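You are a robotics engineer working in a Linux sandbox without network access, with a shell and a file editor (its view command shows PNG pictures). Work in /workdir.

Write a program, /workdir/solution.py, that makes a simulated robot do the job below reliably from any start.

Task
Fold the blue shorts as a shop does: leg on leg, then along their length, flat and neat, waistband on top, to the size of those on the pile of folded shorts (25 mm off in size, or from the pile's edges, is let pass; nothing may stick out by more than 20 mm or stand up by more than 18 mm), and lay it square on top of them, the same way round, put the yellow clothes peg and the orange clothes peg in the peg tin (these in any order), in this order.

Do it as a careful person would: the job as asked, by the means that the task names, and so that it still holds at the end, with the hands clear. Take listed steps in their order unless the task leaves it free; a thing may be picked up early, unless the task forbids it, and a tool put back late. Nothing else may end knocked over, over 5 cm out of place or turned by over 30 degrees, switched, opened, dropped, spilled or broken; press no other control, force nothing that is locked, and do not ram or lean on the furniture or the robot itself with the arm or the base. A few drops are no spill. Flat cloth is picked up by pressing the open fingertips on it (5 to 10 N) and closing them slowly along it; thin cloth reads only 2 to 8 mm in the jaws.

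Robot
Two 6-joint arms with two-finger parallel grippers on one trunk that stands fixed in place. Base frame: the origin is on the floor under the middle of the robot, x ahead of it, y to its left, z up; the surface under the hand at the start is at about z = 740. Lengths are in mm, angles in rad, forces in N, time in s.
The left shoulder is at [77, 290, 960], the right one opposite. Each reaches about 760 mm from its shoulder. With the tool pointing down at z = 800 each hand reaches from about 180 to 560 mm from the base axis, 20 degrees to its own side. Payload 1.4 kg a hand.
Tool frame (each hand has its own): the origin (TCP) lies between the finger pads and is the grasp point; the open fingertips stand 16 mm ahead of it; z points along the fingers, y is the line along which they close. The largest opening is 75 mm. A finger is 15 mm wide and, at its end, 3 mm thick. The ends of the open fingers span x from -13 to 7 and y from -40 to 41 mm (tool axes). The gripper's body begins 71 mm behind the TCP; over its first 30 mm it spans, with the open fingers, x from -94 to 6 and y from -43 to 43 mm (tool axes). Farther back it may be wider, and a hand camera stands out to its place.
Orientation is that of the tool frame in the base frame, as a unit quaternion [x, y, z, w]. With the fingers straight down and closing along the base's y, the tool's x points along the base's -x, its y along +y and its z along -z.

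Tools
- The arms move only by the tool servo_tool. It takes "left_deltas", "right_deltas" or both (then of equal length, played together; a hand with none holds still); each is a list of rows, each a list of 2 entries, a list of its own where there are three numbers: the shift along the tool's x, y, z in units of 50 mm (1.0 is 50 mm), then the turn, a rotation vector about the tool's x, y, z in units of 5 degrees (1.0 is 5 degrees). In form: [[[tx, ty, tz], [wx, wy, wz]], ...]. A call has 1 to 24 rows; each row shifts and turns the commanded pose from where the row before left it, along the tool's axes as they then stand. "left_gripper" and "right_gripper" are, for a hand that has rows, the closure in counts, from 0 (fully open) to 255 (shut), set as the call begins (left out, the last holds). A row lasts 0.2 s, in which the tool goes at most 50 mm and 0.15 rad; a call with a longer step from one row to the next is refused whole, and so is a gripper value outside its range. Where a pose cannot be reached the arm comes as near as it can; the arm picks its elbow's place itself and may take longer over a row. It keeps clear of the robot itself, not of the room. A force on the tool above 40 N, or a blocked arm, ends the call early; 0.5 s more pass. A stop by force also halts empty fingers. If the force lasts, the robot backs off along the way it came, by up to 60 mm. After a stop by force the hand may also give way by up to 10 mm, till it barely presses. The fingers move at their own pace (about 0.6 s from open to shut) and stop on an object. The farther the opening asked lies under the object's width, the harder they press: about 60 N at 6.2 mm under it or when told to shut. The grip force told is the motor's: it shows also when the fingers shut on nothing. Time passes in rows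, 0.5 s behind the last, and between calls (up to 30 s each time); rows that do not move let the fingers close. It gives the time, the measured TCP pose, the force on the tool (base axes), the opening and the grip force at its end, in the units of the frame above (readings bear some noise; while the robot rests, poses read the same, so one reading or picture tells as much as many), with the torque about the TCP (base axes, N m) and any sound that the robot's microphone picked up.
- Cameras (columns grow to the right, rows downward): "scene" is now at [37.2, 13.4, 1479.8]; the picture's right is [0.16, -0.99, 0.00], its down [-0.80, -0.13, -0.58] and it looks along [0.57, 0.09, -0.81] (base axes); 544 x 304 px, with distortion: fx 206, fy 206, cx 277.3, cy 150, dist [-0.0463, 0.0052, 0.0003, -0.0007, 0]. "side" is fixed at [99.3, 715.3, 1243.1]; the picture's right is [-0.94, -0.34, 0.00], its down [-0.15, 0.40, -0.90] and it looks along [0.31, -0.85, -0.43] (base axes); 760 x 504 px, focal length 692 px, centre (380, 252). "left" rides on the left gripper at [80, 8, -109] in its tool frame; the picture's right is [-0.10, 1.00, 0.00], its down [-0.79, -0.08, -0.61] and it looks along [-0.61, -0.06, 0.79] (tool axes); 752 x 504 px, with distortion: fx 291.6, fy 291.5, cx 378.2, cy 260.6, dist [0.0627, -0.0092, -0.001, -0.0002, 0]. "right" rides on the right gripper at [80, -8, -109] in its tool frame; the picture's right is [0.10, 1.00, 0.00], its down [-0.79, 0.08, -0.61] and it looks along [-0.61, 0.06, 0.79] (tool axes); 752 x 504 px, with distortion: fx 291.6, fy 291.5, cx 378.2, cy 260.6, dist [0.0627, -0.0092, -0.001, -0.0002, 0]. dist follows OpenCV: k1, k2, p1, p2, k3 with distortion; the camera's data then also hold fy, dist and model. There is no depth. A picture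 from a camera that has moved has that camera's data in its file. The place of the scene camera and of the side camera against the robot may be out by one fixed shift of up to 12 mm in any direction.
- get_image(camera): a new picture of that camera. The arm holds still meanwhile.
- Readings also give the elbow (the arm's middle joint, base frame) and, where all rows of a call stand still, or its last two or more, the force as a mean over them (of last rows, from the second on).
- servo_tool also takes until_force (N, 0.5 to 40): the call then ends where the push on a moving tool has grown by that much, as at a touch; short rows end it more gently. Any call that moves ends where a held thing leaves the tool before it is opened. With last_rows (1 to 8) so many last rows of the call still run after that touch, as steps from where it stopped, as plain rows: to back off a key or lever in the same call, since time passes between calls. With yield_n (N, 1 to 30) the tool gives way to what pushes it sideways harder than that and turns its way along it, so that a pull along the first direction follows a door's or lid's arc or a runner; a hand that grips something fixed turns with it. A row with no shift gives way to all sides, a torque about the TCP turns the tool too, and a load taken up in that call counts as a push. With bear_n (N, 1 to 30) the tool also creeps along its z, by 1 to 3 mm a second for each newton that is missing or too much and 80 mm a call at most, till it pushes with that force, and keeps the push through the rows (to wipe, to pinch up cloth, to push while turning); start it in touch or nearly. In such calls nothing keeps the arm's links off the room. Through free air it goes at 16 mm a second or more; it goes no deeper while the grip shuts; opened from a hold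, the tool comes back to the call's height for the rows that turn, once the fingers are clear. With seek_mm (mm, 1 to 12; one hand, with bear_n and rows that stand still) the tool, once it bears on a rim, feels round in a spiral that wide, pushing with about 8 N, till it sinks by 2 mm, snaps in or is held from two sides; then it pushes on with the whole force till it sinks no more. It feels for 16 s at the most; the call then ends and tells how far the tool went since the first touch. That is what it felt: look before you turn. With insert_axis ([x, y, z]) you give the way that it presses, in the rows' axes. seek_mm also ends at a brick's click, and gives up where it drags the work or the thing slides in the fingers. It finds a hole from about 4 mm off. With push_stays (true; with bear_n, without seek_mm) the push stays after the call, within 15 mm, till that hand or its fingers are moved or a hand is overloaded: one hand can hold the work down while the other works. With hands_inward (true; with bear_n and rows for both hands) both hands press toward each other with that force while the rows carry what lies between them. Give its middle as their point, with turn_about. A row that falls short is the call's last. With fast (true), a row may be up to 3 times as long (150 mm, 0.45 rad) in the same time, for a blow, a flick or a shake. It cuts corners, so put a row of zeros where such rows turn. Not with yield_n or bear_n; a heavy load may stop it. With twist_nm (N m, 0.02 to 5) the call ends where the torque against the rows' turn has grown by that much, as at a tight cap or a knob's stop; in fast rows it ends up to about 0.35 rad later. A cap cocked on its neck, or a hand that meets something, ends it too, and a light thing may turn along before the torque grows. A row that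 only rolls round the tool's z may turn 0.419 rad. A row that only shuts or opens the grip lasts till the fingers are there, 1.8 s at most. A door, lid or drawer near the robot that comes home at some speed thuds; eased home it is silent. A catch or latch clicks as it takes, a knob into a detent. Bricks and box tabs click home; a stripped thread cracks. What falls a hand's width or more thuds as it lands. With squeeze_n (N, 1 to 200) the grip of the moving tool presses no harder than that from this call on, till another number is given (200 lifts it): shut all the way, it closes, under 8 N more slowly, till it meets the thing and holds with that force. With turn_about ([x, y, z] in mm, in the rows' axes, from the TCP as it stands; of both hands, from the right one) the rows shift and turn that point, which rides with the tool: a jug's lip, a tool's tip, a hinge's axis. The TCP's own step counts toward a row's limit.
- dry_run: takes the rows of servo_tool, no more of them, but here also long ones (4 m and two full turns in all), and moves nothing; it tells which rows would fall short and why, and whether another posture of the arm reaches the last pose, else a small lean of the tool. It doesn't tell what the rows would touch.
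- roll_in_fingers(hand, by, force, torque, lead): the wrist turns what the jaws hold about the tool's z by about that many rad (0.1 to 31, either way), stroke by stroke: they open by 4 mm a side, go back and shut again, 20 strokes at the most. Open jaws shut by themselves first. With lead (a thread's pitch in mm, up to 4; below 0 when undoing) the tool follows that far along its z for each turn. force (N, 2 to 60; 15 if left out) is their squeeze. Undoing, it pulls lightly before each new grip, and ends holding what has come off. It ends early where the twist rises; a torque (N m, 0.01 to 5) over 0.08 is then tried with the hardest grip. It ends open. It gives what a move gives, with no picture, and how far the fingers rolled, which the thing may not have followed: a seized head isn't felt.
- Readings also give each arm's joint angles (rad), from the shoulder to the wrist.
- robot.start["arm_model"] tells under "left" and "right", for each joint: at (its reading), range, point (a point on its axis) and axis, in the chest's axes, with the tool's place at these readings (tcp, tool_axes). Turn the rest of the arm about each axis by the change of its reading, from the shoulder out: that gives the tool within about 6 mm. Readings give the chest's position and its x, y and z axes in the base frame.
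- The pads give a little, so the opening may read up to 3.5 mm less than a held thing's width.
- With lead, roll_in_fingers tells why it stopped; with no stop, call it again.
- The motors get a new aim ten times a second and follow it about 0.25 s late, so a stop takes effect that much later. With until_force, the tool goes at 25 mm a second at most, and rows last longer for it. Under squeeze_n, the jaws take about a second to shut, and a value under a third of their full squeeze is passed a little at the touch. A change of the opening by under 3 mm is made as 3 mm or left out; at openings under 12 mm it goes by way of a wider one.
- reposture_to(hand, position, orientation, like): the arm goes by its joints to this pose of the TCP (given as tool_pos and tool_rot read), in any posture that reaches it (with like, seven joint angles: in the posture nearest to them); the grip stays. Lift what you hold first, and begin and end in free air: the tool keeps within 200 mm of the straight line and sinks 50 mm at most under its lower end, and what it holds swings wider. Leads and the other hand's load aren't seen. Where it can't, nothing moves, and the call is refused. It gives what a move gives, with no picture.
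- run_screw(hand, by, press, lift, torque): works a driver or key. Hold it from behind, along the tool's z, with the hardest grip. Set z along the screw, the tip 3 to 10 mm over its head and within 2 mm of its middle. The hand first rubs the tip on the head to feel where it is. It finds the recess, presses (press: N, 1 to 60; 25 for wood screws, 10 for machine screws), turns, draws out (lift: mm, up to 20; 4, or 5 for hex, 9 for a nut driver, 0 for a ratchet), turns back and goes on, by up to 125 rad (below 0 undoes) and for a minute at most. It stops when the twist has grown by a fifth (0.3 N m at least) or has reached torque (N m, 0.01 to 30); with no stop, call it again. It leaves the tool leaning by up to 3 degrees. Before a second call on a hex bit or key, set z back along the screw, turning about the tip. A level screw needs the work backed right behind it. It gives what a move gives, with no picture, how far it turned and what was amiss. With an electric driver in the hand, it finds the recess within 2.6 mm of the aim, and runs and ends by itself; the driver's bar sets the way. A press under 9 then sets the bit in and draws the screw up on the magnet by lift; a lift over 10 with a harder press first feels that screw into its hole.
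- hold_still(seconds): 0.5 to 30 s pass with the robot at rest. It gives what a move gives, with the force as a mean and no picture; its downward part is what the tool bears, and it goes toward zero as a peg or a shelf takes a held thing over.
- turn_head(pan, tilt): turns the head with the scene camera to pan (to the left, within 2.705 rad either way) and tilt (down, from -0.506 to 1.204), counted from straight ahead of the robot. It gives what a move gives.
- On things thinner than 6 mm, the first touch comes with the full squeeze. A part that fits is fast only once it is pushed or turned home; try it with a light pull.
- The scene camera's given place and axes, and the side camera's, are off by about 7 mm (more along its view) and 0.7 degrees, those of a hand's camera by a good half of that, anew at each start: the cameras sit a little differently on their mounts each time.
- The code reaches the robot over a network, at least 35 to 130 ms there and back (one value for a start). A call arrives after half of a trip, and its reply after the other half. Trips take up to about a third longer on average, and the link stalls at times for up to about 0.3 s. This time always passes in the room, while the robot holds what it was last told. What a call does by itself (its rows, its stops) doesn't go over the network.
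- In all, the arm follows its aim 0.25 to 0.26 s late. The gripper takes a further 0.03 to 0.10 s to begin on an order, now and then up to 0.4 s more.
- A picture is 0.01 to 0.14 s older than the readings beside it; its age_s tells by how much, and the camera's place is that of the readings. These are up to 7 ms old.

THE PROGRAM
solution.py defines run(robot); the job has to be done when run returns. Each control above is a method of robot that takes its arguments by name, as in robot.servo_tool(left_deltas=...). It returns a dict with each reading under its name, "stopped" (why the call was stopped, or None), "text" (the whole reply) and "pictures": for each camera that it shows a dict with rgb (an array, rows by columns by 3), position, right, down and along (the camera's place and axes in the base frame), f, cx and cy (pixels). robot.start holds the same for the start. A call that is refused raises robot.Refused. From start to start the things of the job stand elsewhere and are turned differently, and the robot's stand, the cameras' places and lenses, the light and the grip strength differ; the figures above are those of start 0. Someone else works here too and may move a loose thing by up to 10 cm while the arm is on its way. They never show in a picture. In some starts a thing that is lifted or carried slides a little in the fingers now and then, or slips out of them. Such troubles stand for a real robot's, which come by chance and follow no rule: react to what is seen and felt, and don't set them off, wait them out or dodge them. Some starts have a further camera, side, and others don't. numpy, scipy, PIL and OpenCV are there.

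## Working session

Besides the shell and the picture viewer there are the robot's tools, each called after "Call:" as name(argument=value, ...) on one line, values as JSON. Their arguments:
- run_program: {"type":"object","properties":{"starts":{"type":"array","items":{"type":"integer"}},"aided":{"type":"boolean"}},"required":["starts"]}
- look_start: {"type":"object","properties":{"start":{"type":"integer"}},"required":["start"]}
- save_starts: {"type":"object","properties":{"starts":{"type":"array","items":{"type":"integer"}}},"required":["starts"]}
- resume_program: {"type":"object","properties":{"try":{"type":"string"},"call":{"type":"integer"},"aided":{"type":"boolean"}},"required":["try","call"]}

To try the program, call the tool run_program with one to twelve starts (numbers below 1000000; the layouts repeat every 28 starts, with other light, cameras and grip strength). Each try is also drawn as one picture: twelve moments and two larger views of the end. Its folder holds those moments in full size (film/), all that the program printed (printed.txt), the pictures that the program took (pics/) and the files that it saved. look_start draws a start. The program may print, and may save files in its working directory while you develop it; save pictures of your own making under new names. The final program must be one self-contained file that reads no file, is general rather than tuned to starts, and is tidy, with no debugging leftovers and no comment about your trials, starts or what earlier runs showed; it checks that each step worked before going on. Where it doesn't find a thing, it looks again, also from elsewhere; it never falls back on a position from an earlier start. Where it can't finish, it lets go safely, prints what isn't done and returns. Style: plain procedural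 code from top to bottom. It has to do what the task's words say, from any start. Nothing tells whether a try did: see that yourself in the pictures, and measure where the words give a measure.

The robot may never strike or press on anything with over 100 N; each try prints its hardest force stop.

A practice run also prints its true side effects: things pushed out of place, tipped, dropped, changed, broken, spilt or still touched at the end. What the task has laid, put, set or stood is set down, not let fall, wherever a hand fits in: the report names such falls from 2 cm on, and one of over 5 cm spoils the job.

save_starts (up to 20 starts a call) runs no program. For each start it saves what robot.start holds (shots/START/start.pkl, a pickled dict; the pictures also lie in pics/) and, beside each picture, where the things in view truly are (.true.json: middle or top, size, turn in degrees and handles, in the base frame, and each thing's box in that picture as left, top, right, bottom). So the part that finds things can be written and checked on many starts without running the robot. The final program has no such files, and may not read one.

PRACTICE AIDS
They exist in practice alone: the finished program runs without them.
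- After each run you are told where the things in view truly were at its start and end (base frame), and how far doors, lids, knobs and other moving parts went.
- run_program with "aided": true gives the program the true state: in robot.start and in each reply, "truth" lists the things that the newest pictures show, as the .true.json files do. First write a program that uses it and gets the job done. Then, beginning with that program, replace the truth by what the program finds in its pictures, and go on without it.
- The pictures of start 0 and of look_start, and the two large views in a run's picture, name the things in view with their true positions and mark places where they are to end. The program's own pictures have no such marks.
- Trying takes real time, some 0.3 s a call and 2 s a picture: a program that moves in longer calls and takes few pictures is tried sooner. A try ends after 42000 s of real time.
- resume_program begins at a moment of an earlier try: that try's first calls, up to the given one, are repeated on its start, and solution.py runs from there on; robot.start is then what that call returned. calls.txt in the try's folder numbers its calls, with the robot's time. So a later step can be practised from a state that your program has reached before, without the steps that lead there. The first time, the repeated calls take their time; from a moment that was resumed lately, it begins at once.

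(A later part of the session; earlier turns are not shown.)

```bash
cd /workdir; ls; ls dev; wc -l dev/sol.py; sed -n 1,330p dev/sol.py
```

```text
__pycache__
dev
pics
runs
shots
solution.py
start0
view
cam.py
ch2.py
chain.py
clr.py
crop.py
cs.py
devtail.py
e1.py
e10.py
e11.py
e12.py
e13.py
e14.py
e15.py
e16.py
e17.py
e18.py
e2.py
e3.py
e4.py
e5.py
e6.py
e7.py
e8.py
e9.py
ev.py
ff.sh
fin.py
fit1.py
ft.py
half.py
hc.py
ik.py
ikpart.py
kin.py
last.py
lat.py
lay.pkl
lay.py
lib0.py
lib1.py
lib2.py
loc.py
m2.py
m3.py
mc.py
meas.py
mock.py
mont.py
mt.sh
ol.py
om.py
opt1.py
opt2.py
ov.py
pc.py
r1.py
r2.py
reg.py
res.py
rot.py
see.py
seq.py
sol.py
sol_015.py
sol_019.py
sol_022.py
sol_025.py
sol_027.py
strip.py
summ.py
summ.sh
t1.py
t2.py
t3.py
t4.py
t5.py
t6.py
top.py
wb.py
ws.py
894 dev/sol.py
"""Fold the blue shorts, lay them on the pile, then put both clothes pegs in the tin.

Lengths are in mm and angles in degrees. A hand's pose is (fingertip point, rotation matrix).
A flat thing's frame is (x, y, heading); within it u runs away from the robot and v to the left.
"""
import re

import cv2
import numpy as np
from scipy.optimize import least_squares
from scipy.spatial.transform import Rotation, Slerp

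LEFT, RIGHT = HANDS = ('left', 'right')
TIP = np.array([0, 0, 14.0])
ARM_BASE = {LEFT: np.array([60, 300, 960.0]), RIGHT: np.array([60, -300, 960.0])}
JOINT_LOW = np.array([-1.536, 0.035, -1.536, 0.035, -2.059])
JOINT_HIGH = np.array([2.059, 3.054, 1.536, 3.107, 2.059])
HEAD_VIEWS = ((0.3, 1.05), (-0.25, 1.1), (0.6, 0.95))
TABLE_AREA = (120, 1000, -700, 800)

TABLE_Z, CLOTH_Z, HALVED_Z, PILE_EDGE_Z, PILE_Z, RIM_Z, PLATFORM_Z = 740, 744, 748, 766, 772, 790, 860
TIN_RADIUS, PEG_LENGTH = 52, 76
# Outlines: the shorts from the middle of the hem line, the pile from its near left corner.
LEG = [(187, 0), (172, 14), (150, 20), (0, 36), (0, 316), (170, 299), (190, 286), (260, 275),
       (300, 264), (340, 248), (380, 230), (435, 200), (484, 195), (477, 0)]
FLAT_SHORTS = LEG + [(u, -v) for u, v in LEG[-2:0:-1]]
LEG_ON_LEG = [(u, -v) for u, v in LEG]
PILE = [(1, -5), (120, 0), (273, 2), (269, -60), (272, -188), (235, -192), (201, -212), (199, -280),
        (178, -303), (60, -294), (25, -286), (-1, -272)]
FOLD_U = 205
# Swings that lay the hanging shorts out: (u from the farthest hold, height over the pile), 0.2 s apart.
LOW_SWING = ((-120, 313), (-60, 313), (0, 313), (0, 248), (0, 188), (-15, 153), (-35, 128))
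LONG_SWING = ((-56, 361), (-129, 337), (-258, 356), (-165, 352), (-53, 359), (-5, 238), (-11, 104), (-45, 72))

state = {}


class Failed(Exception):
    """A step could not be done."""


# ---------------------------------------------------------------- geometry

def turn(axis, angle):
    return Rotation.from_euler(axis, angle, degrees=True).as_matrix()


def downward(heading, tilt=0):
    """Fingers down, leaning by tilt toward heading; the camera is on the opposite side."""
    return turn('z', heading) @ turn('y', 180 - tilt)


def point(frame, u, v, z):
    return np.array([frame[0], frame[1], z]) + turn('z', frame[2]) @ [u, v, 0]


def within(frame, points):
    """The (u, v) of base-frame points."""
    return (np.asarray(points)[..., :2] - frame[:2]) @ turn('z', frame[2])[:2, :2]


def reachable(hand, pose, stretch=495):
    """Whether the arm takes this pose, off its joint limits and with the wrist within stretch."""
    tip, rot = pose
    wrist = tip - 180.3 * rot[:, 2] - 44.1 * rot[:, 0] - ARM_BASE[hand]
    out = np.array([*wrist[:2], 0]) / np.hypot(*wrist[:2])
    pitch = (np.arctan2(rot[:, 2] @ out, rot[2, 2]) + np.pi / 2) % (2 * np.pi) - np.pi / 2
    r, z = wrist @ out - 20 - 74 * np.sin(pitch), wrist[2] - 74 * np.cos(pitch)
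    if not 20 < np.hypot(r, z) <= stretch:
        return False
    upper, lower = 264, 252.2
    bend = np.arccos((r * r + z * z - upper ** 2 - lower ** 2) / (2 * upper * lower))
    shoulder = np.arctan2(r, z) - np.arctan2(lower * np.sin(bend), upper + lower * np.cos(bend))
    elbow = bend + np.arctan2(60, 245)
    swivel = np.arccos(np.clip(np.cross(out, rot[:, 2])[2], -1, 1))
    across = np.cos(pitch) * out - [0, 0, np.sin(pitch)]
    roll = np.arctan2(rot[:, 0] @ np.cross(rot[:, 2], across), rot[:, 0] @ across)
    joints = np.array([shoulder, elbow, pitch - shoulder - elbow, swivel, roll])
    return bool(((joints > JOINT_LOW + 0.05) & (joints < JOINT_HIGH - 0.05)).all())


def leaning(hand, tip, heading):
    """The most upright rotation with this heading in which the hand reaches the point."""
    out = np.degrees(np.arctan2(*(tip - ARM_BASE[hand])[1::-1]))
    for lean in range(0, 65, 5):
        rot = turn('z', out) @ turn('y', -lean) @ turn('z', -out) @ downward(heading)
        if reachable(hand, (tip, rot), 490):
            break
    return rot


# ---------------------------------------------------------------- moving

def read(hand):
    """The hand's pose as its motors tell it."""
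    rot = Rotation.from_quat(state['reading'][hand + '_tool_rot']).as_matrix()
    return np.array(state['reading'][hand + '_tool_pos']) + rot @ TIP, rot


def as_true(hand, pose):
    offset, skew = state['hand error'][hand]
    return pose[0] + offset, pose[1] @ skew


def as_read(hand, pose):
    offset, skew = state['hand error'][hand]
    return pose[0] - offset, pose[1] @ skew.T


def fingertips(hand):
    return as_true(hand, read(hand))[0]


def opening(hand):
    return state['reading'][hand + '_grip_width']


def apart(a, b):
    """Distance and angle (rad) between two poses."""
    shift = max(np.linalg.norm(b[0] - a[0]), np.linalg.norm(b[0] - a[0] - (b[1] - a[1]) @ TIP))
    return shift, Rotation.from_matrix(a[1].T @ b[1]).magnitude()


def rows_along(start, poses):
    rows = []
    for (p, r), (q, s) in zip([start] + poses, poses):
        shift = r.T @ (q - s @ TIP - p + r @ TIP)
        spin = Rotation.from_matrix(r.T @ s).as_rotvec(degrees=True)
        rows.append([(shift / 50).tolist(), (spin / 5).tolist()])
    return rows


def row_poses(paths, step):
    """Each hand's aims on the way through its poses, at most step mm apart."""
    step_angle = min(0.44, step * 0.003) if step > 50 else 0.145
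    poses = {hand: [state['aim'][hand]] for hand in paths}
    for goals in zip(*paths.values()):
        goals = [as_read(hand, goal) for hand, goal in zip(paths, goals)]
        gaps = [apart(poses[hand][-1], goal) for hand, goal in zip(paths, goals)]
        count = int(max(max(d / step, a / step_angle) for d, a in gaps)) + 1
        for hand, (q, s) in zip(paths, goals):
            p, r = poses[hand][-1]
            rotations = Slerp([0, count], Rotation.from_matrix([r, s]))
            poses[hand] += [(p + (q - p) * k / count, rotations(k).as_matrix()) for k in range(1, count + 1)]
    return {hand: poses[hand][1:] for hand in paths}


def deltas(poses):
    return {hand + '_deltas': rows_along(state['aim'][hand], poses[hand][:24]) for hand in poses}


def follow(paths, step=30, grip=None, **options):
    """Lead each hand through its poses. False if the robot stopped or fell short, which ends a call."""
    poses = row_poses(paths, step)
    if step > 50:
        options['fast'] = True
    if grip is not None:
        options.update({hand + '_gripper': int(round(255 * (1 - min(grip, 75) / 75))) for hand in paths})
    while all(poses.values()):
        reply = state['reading'] = state['robot'].servo_tool(**deltas(poses), **options)
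        short = re.findall(r'(\w+) hand out of reach.*?row (\d+).*?short by ([\d.]+) mm and ([\d.]+)', reply['text'])
        rows = min([24] + [int(row) for _, row, _, _ in short])
        far_off = [hand for hand, _, mm, rad in short if float(mm) > 15 or float(rad) > 0.06]
        for hand in paths:
            state['aim'][hand] = read(hand) if reply['stopped'] or hand in far_off else poses[hand][:rows][-1]
            poses[hand] = poses[hand][rows:]
        if reply['stopped'] or short:
            print('Move cut short:', reply['stopped'] or 'out of reach')
            return False
    return True


def go(goals, step=30, **options):
    return follow({hand: [pose] for hand, pose in goals.items()}, step, **options)


def shift(hands, by, step=20, **options):
    aims = {hand: as_true(hand, state['aim'][hand]) for hand in hands}
    return go({hand: (p + by, r) for hand, (p, r) in aims.items()}, step, **options)


def set_fingers(hands, width, **options):
    shift(hands, 0, grip=width, **options)


def settle(hand, goal, tries=1):
    """The soft arm rests off its aim: move the aim until the fingertips are at the goal."""
    for _ in range(tries):
        error = goal - fingertips(hand)
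        if np.linalg.norm(error) > 2.5:
            shift([hand], np.clip(error, -25, 25), 8)


def come_down_to(hand, goal):
    """Reach the goal from above, so that the joints' friction does not bend the further way down."""
    for attempt in range(4):
        error = goal - fingertips(hand)
        if attempt and np.linalg.norm(error[:2]) < 3:
            return
        tip, rot = as_true(hand, state['aim'][hand])
        follow({hand: [(tip + error + [0, 0, 35], rot), (tip + error, rot)]}, 12)


def stand_aside(hands=HANDS):
    """Take the hands out of the scene camera's view of the table."""
    aside = {LEFT: (np.array([300, 480, 950.0]), downward(45)),
             RIGHT: (np.array([220, -520, 1000.0]), downward(20, 10))}
    state['hand error'].update({hand: (np.zeros(3), np.eye(3)) for hand in hands})
    follow({hand: [aside[hand]] * 3 for hand in hands}, 100)
    for hand in hands:
        if np.any(np.array(apart(aside[hand], read(hand))) > (25, 0.1)):
            tip, rot = aside[hand]
            state['reading'] = state['robot'].reposture_to(hand=hand, position=(tip - rot @ TIP).tolist(),
                                                           orientation=Rotation.from_matrix(rot).as_quat().tolist())
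            state['aim'][hand] = aside[hand]


def press(poses, width, depth):
    """Set the open fingertips on the cloth and aim depth below it, which presses with about 10 N."""
    follow({hand: [(p + [0, 0, 40], r), (p + [0, 0, 10], r)] for hand, (p, r) in poses.items()}, grip=width)
    go({hand: (p + (p - fingertips(hand)) * [1, 1, 0] - [0, 0, depth], r) for hand, (p, r) in poses.items()}, 15)


def pinch(hands):
    """Close slowly along the cloth, then hold it firmly."""
    set_fingers(hands, 0, squeeze_n=5)
    set_fingers(hands, 0, squeeze_n=200)


# ---------------------------------------------------------------- pictures

def corrected(picture, camera):
    """The picture with its camera's place corrected and its colours balanced on the robot's own grey."""
    axes = np.array([picture['right'], picture['down'], picture['along']])
    error = state['camera error'][camera]
    position = picture['position'] + (error if camera == 'scene' else error @ axes)
    rgb = picture['rgb'].astype(np.float32) + 1
    picture = dict(picture, rgb=rgb, position=position, axes=axes)
    grey = top_view(picture, PLATFORM_Z, (70, 150, -200, 200), 4.0)[0] if camera == 'scene' else rgb[400:480, 300:450]
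    warmth, yellowness = tints(grey)
    rgb *= np.exp([-np.nanmedian(warmth), 0, np.nanmedian(yellowness) + 0.03])
    table = coloured(rgb, 'table') > 0
    rgb *= 100 / (np.median(rgb[..., 1][table]) if table.mean() > 0.03 else 105)
    return picture


def look(camera):
    return corrected(state['robot'].get_image(camera=camera)['pictures'][camera], camera)


def pixel(picture, points):
    x, y, depth = np.moveaxis((points - picture['position']) @ picture['axes'].T, -1, 0)
    x, y = x / np.maximum(depth, 1), y / np.maximum(depth, 1)
    k1, k2, p1, p2, k3 = picture.get('dist', np.zeros(5))
    r2 = x * x + y * y
    gain = 1 + k1 * r2 + k2 * r2 ** 2 + k3 * r2 ** 3
    column = picture['f'] * (x * gain + 2 * p1 * x * y + p2 * (r2 + 2 * x * x)) + picture['cx']
    row = picture.get('fy', picture['f']) * (y * gain + 2 * p2 * x * y + p1 * (r2 + 2 * y * y)) + picture['cy']
    return np.where(((r2 < 3.2) & (depth > 1))[..., None], np.stack([column, row], -1), -9)


def top_view(picture, z, area, step, frame=(0, 0, 0)):
    """The colours (NaN where unseen) and the (u, v) of a grid on the level plane at z."""
    u, v = np.meshgrid(np.arange(area[0], area[1], step), np.arange(area[2], area[3], step), indexing='ij')
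    points = np.dstack([u, v, 0 * u]) @ turn('z', frame[2]).T + [frame[0], frame[1], z]
    pixels = pixel(picture, points).astype(np.float32)
    return cv2.remap(picture['rgb'], pixels, None, cv2.INTER_LINEAR, borderValue=[np.nan] * 3), np.dstack([u, v])


def around(place, radius):
    return place[0] - radius, place[0] + radius, place[1] - radius, place[1] + radius


def tints(rgb):
    return np.log(rgb[..., 0] / rgb[..., 1]), np.log(rgb[..., 1] / rgb[..., 2])


def coloured(rgb, colour):
    """Which pixels have the colour."""
    warmth, yellowness = tints(rgb)
    tests = {'blue': (warmth < -0.09) & (warmth + yellowness < -0.2),
             'red': (warmth > 0.32) & (yellowness < 0.2),
             'yellow': (warmth < 0.33) & (yellowness > 0.4),
             'orange': (warmth > 0.4) & (yellowness > 0.2),
             'tin': (abs(warmth - 0.04) < 0.06) & (abs(yellowness - 0.17) < 0.11) & (rgb[..., 1] > 60),
             'robot': (abs(warmth + 0.02) < 0.08) & (abs(yellowness + 0.03) < 0.09) & (rgb[..., 1] < 110),
             'table': (abs(warmth - 0.18) < 0.07) & (abs(yellowness - 0.13) < 0.1)}
    return (tests[colour] & (rgb.max(-1) > 20)).astype(np.uint8)


def patches(mask):
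    """The mask's outer contours as (row, column) arrays, the largest first."""
    contours = cv2.findContours(mask, cv2.RETR_EXTERNAL, cv2.CHAIN_APPROX_NONE)[0]
    return [c[:, 0, ::-1] for c in sorted(contours, key=cv2.contourArea, reverse=True)]


# ---------------------------------------------------------------- finding things

def cloth_edge(picture, colour, z, area=TABLE_AREA, step=2.0):
    """Points round the largest patch of the colour, and which of them are its real edge."""
    rgb, xy = top_view(picture, z, area, step)
    found = patches(cv2.morphologyEx(coloured(rgb, colour), cv2.MORPH_OPEN, np.ones((3, 3))))
    if not found:
        return np.zeros((0, 2)), np.zeros(0, bool)
    hidden = cv2.morphologyEx(coloured(rgb, 'robot') | np.isnan(rgb[..., 0]), cv2.MORPH_OPEN, np.ones((5, 5)))
    cells = tuple(found[0][::2].T)
    return xy[cells], cv2.dilate(hidden, np.ones((7, 7)))[cells] == 0


def off_outline(points, outline):
    corners = np.array(outline, float)
    sides = np.roll(corners, -1, 0) - corners
    offsets = points[:, None] - corners
    along = np.clip((offsets * sides).sum(-1) / (sides * sides).sum(-1), 0, 1)
    return np.linalg.norm(offsets - along[..., None] * sides, axis=-1).min(1)


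def find_cloth(picture, colour, z, outline, free_scale=False):
    """Frame, scale and edge points of the cloth with this outline, or None."""
    edge, real = cloth_edge(picture, colour, z)
    if real.sum() < 120:
        return None

    def gaps(q):
        return off_outline(within(q, edge[real]) / (q[3] / 500 if free_scale else 1), outline)

    q = np.array([*(edge.min(0) + edge.max(0) - np.min(outline, 0) - np.max(outline, 0)) / 2, 0, 500])
    for tolerance in (20, 4):
        q = least_squares(gaps, q, loss='cauchy', f_scale=tolerance, x_scale=[1, 1, 0.2, 1], max_nfev=40).x
    return (q[:3], q[3] / 500, edge) if (gaps(q) < 15).mean() > 0.6 and abs(q[3] - 500) < 40 else None
```

```bash
cd /workdir; sed -n 330,640p dev/sol.py
```

```text
    return (q[:3], q[3] / 500, edge) if (gaps(q) < 15).mean() > 0.6 and abs(q[3] - 500) < 40 else None


def find_flat_shorts(picture):
    return find_cloth(picture, 'blue', CLOTH_Z, FLAT_SHORTS, free_scale=True)


def find_halved_shorts(picture):
    return find_cloth(picture, 'blue', HALVED_Z, LEG_ON_LEG)


def find_pile(picture):
    return find_cloth(picture, 'red', PILE_EDGE_Z, PILE)


def find_peg(picture, colour, area=TABLE_AREA, step=2.0):
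    """Frame of the bright, slim patch of the colour that is most like a peg, or None."""
    rgb, xy = top_view(picture, TABLE_Z + 9, area, step)
    mask = cv2.morphologyEx(coloured(rgb, colour), cv2.MORPH_CLOSE, np.ones((int(8 / step) | 1,) * 2))
    best, least = None, 2.5
    for patch in patches(mask)[:12]:
        points = xy[tuple(patch.T)].astype(np.float32)
        hull = cv2.convexHull(points)
        if cv2.contourArea(hull) < 500:
            continue
        moments = cv2.moments(hull)
        heading = np.degrees(np.arctan2(2 * moments['mu11'], moments['mu20'] - moments['mu02'])) / 2
        local = within(np.array([0, 0, heading]), points)
        length, width = np.ptp(local, axis=0)
        middle = (local.min(0) + local.max(0)) / 2
        frame = np.array([*point((0, 0, heading), *middle, 0)[:2], heading])
        u, v = np.moveaxis(abs(within(frame, xy)), -1, 0)
        inside = (u < length / 2) & (v < width / 2)
        ring = (u < length / 2 + 14) & (v < width / 2 + 14) & ~inside
        bright = np.nanpercentile(rgb[inside][:, 0], 85)
        cost = (abs(length - 78) / 20 + max(width - 30, 0) / 6 + max(170 - bright, 0) / 25
                + 2 * (1 - coloured(rgb[ring], 'table').mean()))
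        if cost < least:
            best, least = frame, cost
    return best


def find_tin(picture, area=TABLE_AREA, step=2.0):
    """Middle of the tin, from its silhouette on the plane of its rim, or None."""
    rgb, xy = top_view(picture, RIM_Z, area, step)
    evidence = coloured(rgb, 'tin').astype(np.float32) - coloured(rgb, 'table')
    eye = picture['position']
    shrink = (eye[2] - RIM_Z) / (eye[2] - TABLE_Z)
    angles = np.linspace(0, 2 * np.pi, 48)
    rim = TIN_RADIUS * np.stack([np.cos(angles), np.sin(angles)], -1)
    place, half = xy.mean((0, 1)), int(85 / step)
    for _ in range(3):
        foot = (0.94 * rim + place - eye[:2]) * shrink + eye[:2] - place
        body = np.zeros((2 * half + 1,) * 2, np.uint8)
        cv2.fillConvexPoly(body, cv2.convexHull(np.int32(np.round(np.vstack([rim, foot])[:, ::-1] / step + half))), 1)
        ring = cv2.dilate(body, cv2.getStructuringElement(cv2.MORPH_ELLIPSE, (int(28 / step) | 1,) * 2)) - body
        scores = [cv2.filter2D(evidence, -1, k / np.float32(k.sum()), borderType=cv2.BORDER_CONSTANT)
                  for k in (body, ring)]
        score = np.minimum(scores[0], 0.5 + scores[0] / 2) - 0.6 * scores[1]
        best = np.unravel_index(score.argmax(), score.shape)
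        place = xy[best]
    return place if scores[0][best] > 0.35 and scores[1][best] < -0.15 else None


def search(find, name):
    """Look for a thing with the scene camera, from other head poses if need be."""
    for view in (HEAD_VIEWS[0],) + HEAD_VIEWS:
        if view != state['head']:
            state['robot'].turn_head(pan=view[0], tilt=view[1])
            state['head'] = view
        found = find(look('scene'))
        if found is not None:
            return found
        stand_aside()
    raise Failed('cannot find ' + name)


# ---------------------------------------------------------------- calibrating

def align_hand_camera(hand):
    """With blue cloth behind the open fingers, put the camera where it sees their tips in place."""
    picture = look(hand)
    tip, rot = read(hand)
    misses = []
    for side in (-1, 1):
        expected = pixel(picture, tip + rot @ [4.3, side * (opening(hand) / 2 + 2), 2])
        column, row = np.round(expected).astype(int) - 25
        rows, columns = np.nonzero(coloured(picture['rgb'][row:row + 60, column:column + 51], 'blue') == 0)
        if len(rows) and rows.min() > 0:
            misses.append([column + columns[rows < rows.min() + 3].mean(), row + rows.min()] - expected)
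    if len(misses) == 2 and np.linalg.norm(misses[0] - misses[1]) < 10:
        depth = (tip - picture['position']) @ picture['axes'][2]
        state['camera error'][hand][:2] -= np.mean(misses, 0) * depth / picture['f']


def locate_hand(hand, colour, z, outline, frame):
    """Learn how the hand truly stands in this posture from its view of a cloth's known outline."""
    picture = look(hand)
    tip, rot = read(hand)
    edge, real = cloth_edge(picture, colour, z, around(tip, 400), 1.5)
    rays = np.column_stack([edge, np.full(len(edge), z)])[real] - picture['position']
    weights = 250 * abs(rays[:, 2]) / (rays ** 2).sum(1)
    rays, weights = rays[weights > 0.15], weights[weights > 0.15]
    if len(rays) < 50:
        return False

    def gaps(q):
        skew = rot @ Rotation.from_rotvec(q[3:], degrees=True).as_matrix() @ rot.T
        eye, turned = tip + q[:3] + skew @ (picture['position'] - tip), rays @ skew.T
        return off_outline(within(frame, eye + turned * (z - eye[2]) / turned[:, 2:]), outline) * weights

    def misfit(q, tolerance):
        robust = tolerance * np.sqrt(np.log1p((gaps(q) / tolerance) ** 2))
        return np.concatenate([robust * np.sqrt(30 / len(rays)), q / [12, 12, 8, 2, 2, 2]])

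    q = np.zeros(6)
    for tolerance in (20, 6, 2):
        q = least_squares(misfit, q, args=(tolerance,), x_scale=[4, 4, 4, 1, 1, 1], max_nfev=40).x
    if (gaps(q) < 4).mean() < 0.6 or np.linalg.norm(q[:3]) > 55 or np.linalg.norm(q[3:]) > 10:
        return False
    state['hand error'][hand] = q[:3], Rotation.from_rotvec(q[3:], degrees=True).as_matrix()
    return True


def locate_from(poses, colour, z, outline, frame, width):
    """Take the hands to these poses and locate them there, else from higher up and farther back."""
    go(poses, 100, grip=width)
    lost = list(poses)
    for _ in range(3):
        set_fingers(lost, width)
        lost = [hand for hand in lost if not locate_hand(hand, colour, z, outline, frame)]
        if not lost:
            return True
        shift(lost, np.array([-25, 0, 30]), 45)
    return False


# ---------------------------------------------------------------- leg on leg

def hem_in_view(frame):
    rgb, _ = top_view(look('scene'), TABLE_Z, (-16, -6, -280, 280), 2.0, frame)
    return coloured(rgb, 'table').mean() > 0.5


def slide_shorts_out(frame):
    """Press on the shorts with both hands and slide them away from the robot's platform."""
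    slide = np.array([max(243 - frame[0], 30), 0, 0])
    spots = {LEFT: point(frame, 400, 165, CLOTH_Z), RIGHT: point(frame, 400, -165, CLOTH_Z)}
    poses = {hand: (spot, leaning(hand, spot + slide, 0)) for hand, spot in spots.items()}
    go({hand: (p + [-40, 0, 150], r) for hand, (p, r) in poses.items()}, 100)
    press(poses, 75, 18)
    shift(HANDS, slide, 15)
    shift(HANDS, np.array([-20, 0, 110]), 45)
    stand_aside()


def survey_flat_shorts():
    """Their frame, once they lie clear of the platform. Their size tells the scene camera's height."""
    scale = search(find_flat_shorts, 'the flat blue shorts')[1]
    height = state['robot'].start['pictures']['scene']['position'][2] - CLOTH_Z
    state['camera error']['scene'][2] += height * (1 / scale - 1)
    for slides_left in (2, 1, 0):
        frame = search(find_flat_shorts, 'the flat blue shorts')[0]
        if hem_in_view(frame) or not slides_left:
            return frame
        slide_shorts_out(frame)


def pinch_hem(frame, rot):
    """Gather the left leg's hem near its corner. One finger starts off the edge, so that both plies come along."""
    for u, least in ((18, 2.9), (18, 2.9), (24, 2.9), (14, 0.7), (28, 0.7)):
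        press({LEFT: (point(frame, u, 280, CLOTH_Z), rot)}, 54, 19)
        pinch([LEFT])
        if opening(LEFT) > least:
            return
        set_fingers([LEFT], 54)
        shift([LEFT], np.array([0, 0, 55]), 45)
    raise Failed('cannot pinch the hem')


def across_rotation(frame, u, z, roll, stretch):
    """The least tilt, and its rotation, in which the left hand reaches the far leg's outer edge."""
    for tilt in (0, 10, 15, 20, 25, 30, 35):
        rot = downward(frame[2] - 90, tilt)
        if reachable(LEFT, as_read(LEFT, (point(frame, u, -296, z), rot @ turn('x', roll))), stretch):
            break
    return tilt, rot


def smooth_hem(frame):
    """The pinched corner stays standing. Spread the fingers behind it: the lower holds, the other strokes."""
    rot = across_rotation(frame, 100, 790, 7, 498)[1]
    for u in (100, 68):
        press({LEFT: (point(frame, u, -290, HALVED_Z), rot @ turn('x', 7))}, 18, 18)
        for width in (37, 56, 75):
            shift([LEFT], turn('z', frame[2]) @ [-13, 0, 0], grip=width)
        go({LEFT: (as_true(LEFT, state['aim'][LEFT])[0], rot @ turn('x', -4))})
        shift([LEFT], np.array([0, 0, 65]))


def locate_at_hem(frame, tilt):
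    """The left hand's errors where it will let go and where it will pinch, or None."""
    go({LEFT: (point(frame, 70, 170, 820), downward(frame[2]))}, 100, grip=40)
    set_fingers([LEFT], 40)
    align_hand_camera(LEFT)
    errors = []
    for v, rot in ((-295, downward(frame[2] - 90, tilt)), (285, downward(frame[2] + 90, tilt))):
        go({LEFT: (point(frame, 50, 0, 850), downward(frame[2]))}, 100)
        if not locate_from({LEFT: (point(frame, 35, v, 805), rot)}, 'blue', CLOTH_Z, FLAT_SHORTS, frame, 40):
            go({LEFT: (point(frame, 50, 0, 950), downward(frame[2]))}, 100)
            return None
        errors.append(state['hand error'][LEFT])
    return errors


def fold_leg_on_leg():
    for _ in range(3):
        frame = survey_flat_shorts()
        heading, tilt = frame[2], across_rotation(frame, 85, 790, 0, 492)[0]
        errors = locate_at_hem(frame, tilt)
        if errors:
            break
        stand_aside()
    else:
        raise Failed('the hand camera does not see the hem where it should be')
    state['camera error']['scene'][:2] -= (errors[0][0] + errors[1][0])[:2] / 2

    # A low arc that bulges forward keeps the leg taut, so that it lands without pleats.
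    pinch_hem(frame, downward(heading + 90, tilt))
    end = point(frame, 50, -within(frame, fingertips(LEFT))[1] - 2, CLOTH_Z + 38)
    state['hand error'][LEFT] = errors[0]
    start = as_true(LEFT, state['aim'][LEFT])[0]
    arc = []
    for s in np.linspace(0, 1, 25)[1:]:
        tip = start + (end - start) * s + turn('z', heading) @ [80 * np.sin(np.pi * s) ** 0.8, 0, 0]
        tip[2] = CLOTH_Z + np.interp(s, [0, 0.04, 0.1, 0.17, 0.25, 0.42, 0.93, 1], [0, 36, 59, 69, 69, 56, 54, 44])
        arc.append((tip, downward(heading + 90 - 180 * min(1, 2 * s) ** 0.8, tilt * abs(2 * s - 1))))
    follow({LEFT: arc}, 149)
    settle(LEFT, end, 2)
    shift([LEFT], np.array([0, 0, CLOTH_Z + 12 - fingertips(LEFT)[2]]), 12)
    set_fingers([LEFT], 30)
    shift([LEFT], np.array([0, 0, 65]))
    smooth_hem(frame)
    go({LEFT: (np.array([330, 200, 950.0]), downward(-40, 10))}, 100)
    stand_aside()


# ---------------------------------------------------------------- along the length, onto the pile

def holding(frame, u, z, pitch, right_tilt):
    """Both hands' poses on a line across the frame, the fingers pitched forward by pitch.

    The right hand is tilted only as far as its reach needs, to keep its camera over the cloth.
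    The left turns with the pitch to point along its arm, which lets it reach farthest.
    """
    forward = turn('y', -pitch)
    rots = {LEFT: turn('z', -np.interp(pitch, [60, 90], [0, 12])) @ forward @ downward(-90, 33),
            RIGHT: forward @ downward(85, right_tilt)}
    return {hand: (point(frame, u, state['grips'][hand], z), turn('z', frame[2]) @ rots[hand]) for hand in HANDS}


def sagged(waypoints):
    return {hand: [(w[hand][0] + state['sag'][hand], w[hand][1]) for w in waypoints] for hand in HANDS}


def carry(waypoints, step):
    return follow(sagged(waypoints), step)


def over_pile(pile, u, z, pitch, right_tilt=-8, stretch=506):
    """Holding poses within reach: the left hand may pitch more and the right less, else u is cut short."""
    def reaches(hand, pose):
        return reachable(hand, as_read(hand, (pose[0] + state['sag'][hand], pose[1])), stretch)

    for u in np.arange(u, u - 300, -4):
        lefts = [holding(pile, u, z, p, right_tilt)[LEFT] for p in np.arange(pitch, 91, 5)]
        left = next((pose for pose in lefts if reaches(LEFT, pose)), None)
        if left:
            rights = [holding(pile, u, z, p, right_tilt)[RIGHT] for p in np.arange(pitch, 25, -5)]
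            return {LEFT: left, RIGHT: next((pose for pose in rights if reaches(RIGHT, pose)), rights[0])}
    raise Failed('the pile is out of reach')


def allow_for_sag(poses, axes):
    """Add what the hands miss the poses by to their later aims, sideways alike for both."""
    misses = np.array([poses[hand][0] - fingertips(hand) for hand in HANDS])
    misses[:, 1] = misses[:, 1].mean()
    for hand, miss in zip(HANDS, misses):
        state['sag'][hand] = np.clip(state['sag'][hand] + miss * axes, -40, 40)


def pinch_across(poses, hands):
    """Gather both legs in each of the hands. The opening tells one leg from two."""
    press({hand: poses[hand] for hand in hands}, 75, 22)
    for hand in hands:
        missing = 9 - state['reading'][hand + '_wrist_force'][2]
        if missing > 1:
            shift([hand], np.array([0, 0, -min(3 * missing, 14)]))
    pinch(hands)
    for roll in (0, -4, 4):
        weak = [hand for hand in hands if opening(hand) < 5.5]
        if not weak:
            break
        set_fingers(weak, 75)
        if roll:
            press({hand: (poses[hand][0], poses[hand][1] @ turn('x', roll)) for hand in weak}, 75, 26)
        else:
            shift(weak, np.array([0, 0, -6]))
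        pinch(weak)
    if min(map(opening, HANDS)) < 1:
        raise Failed('cannot pinch the shorts across')
```

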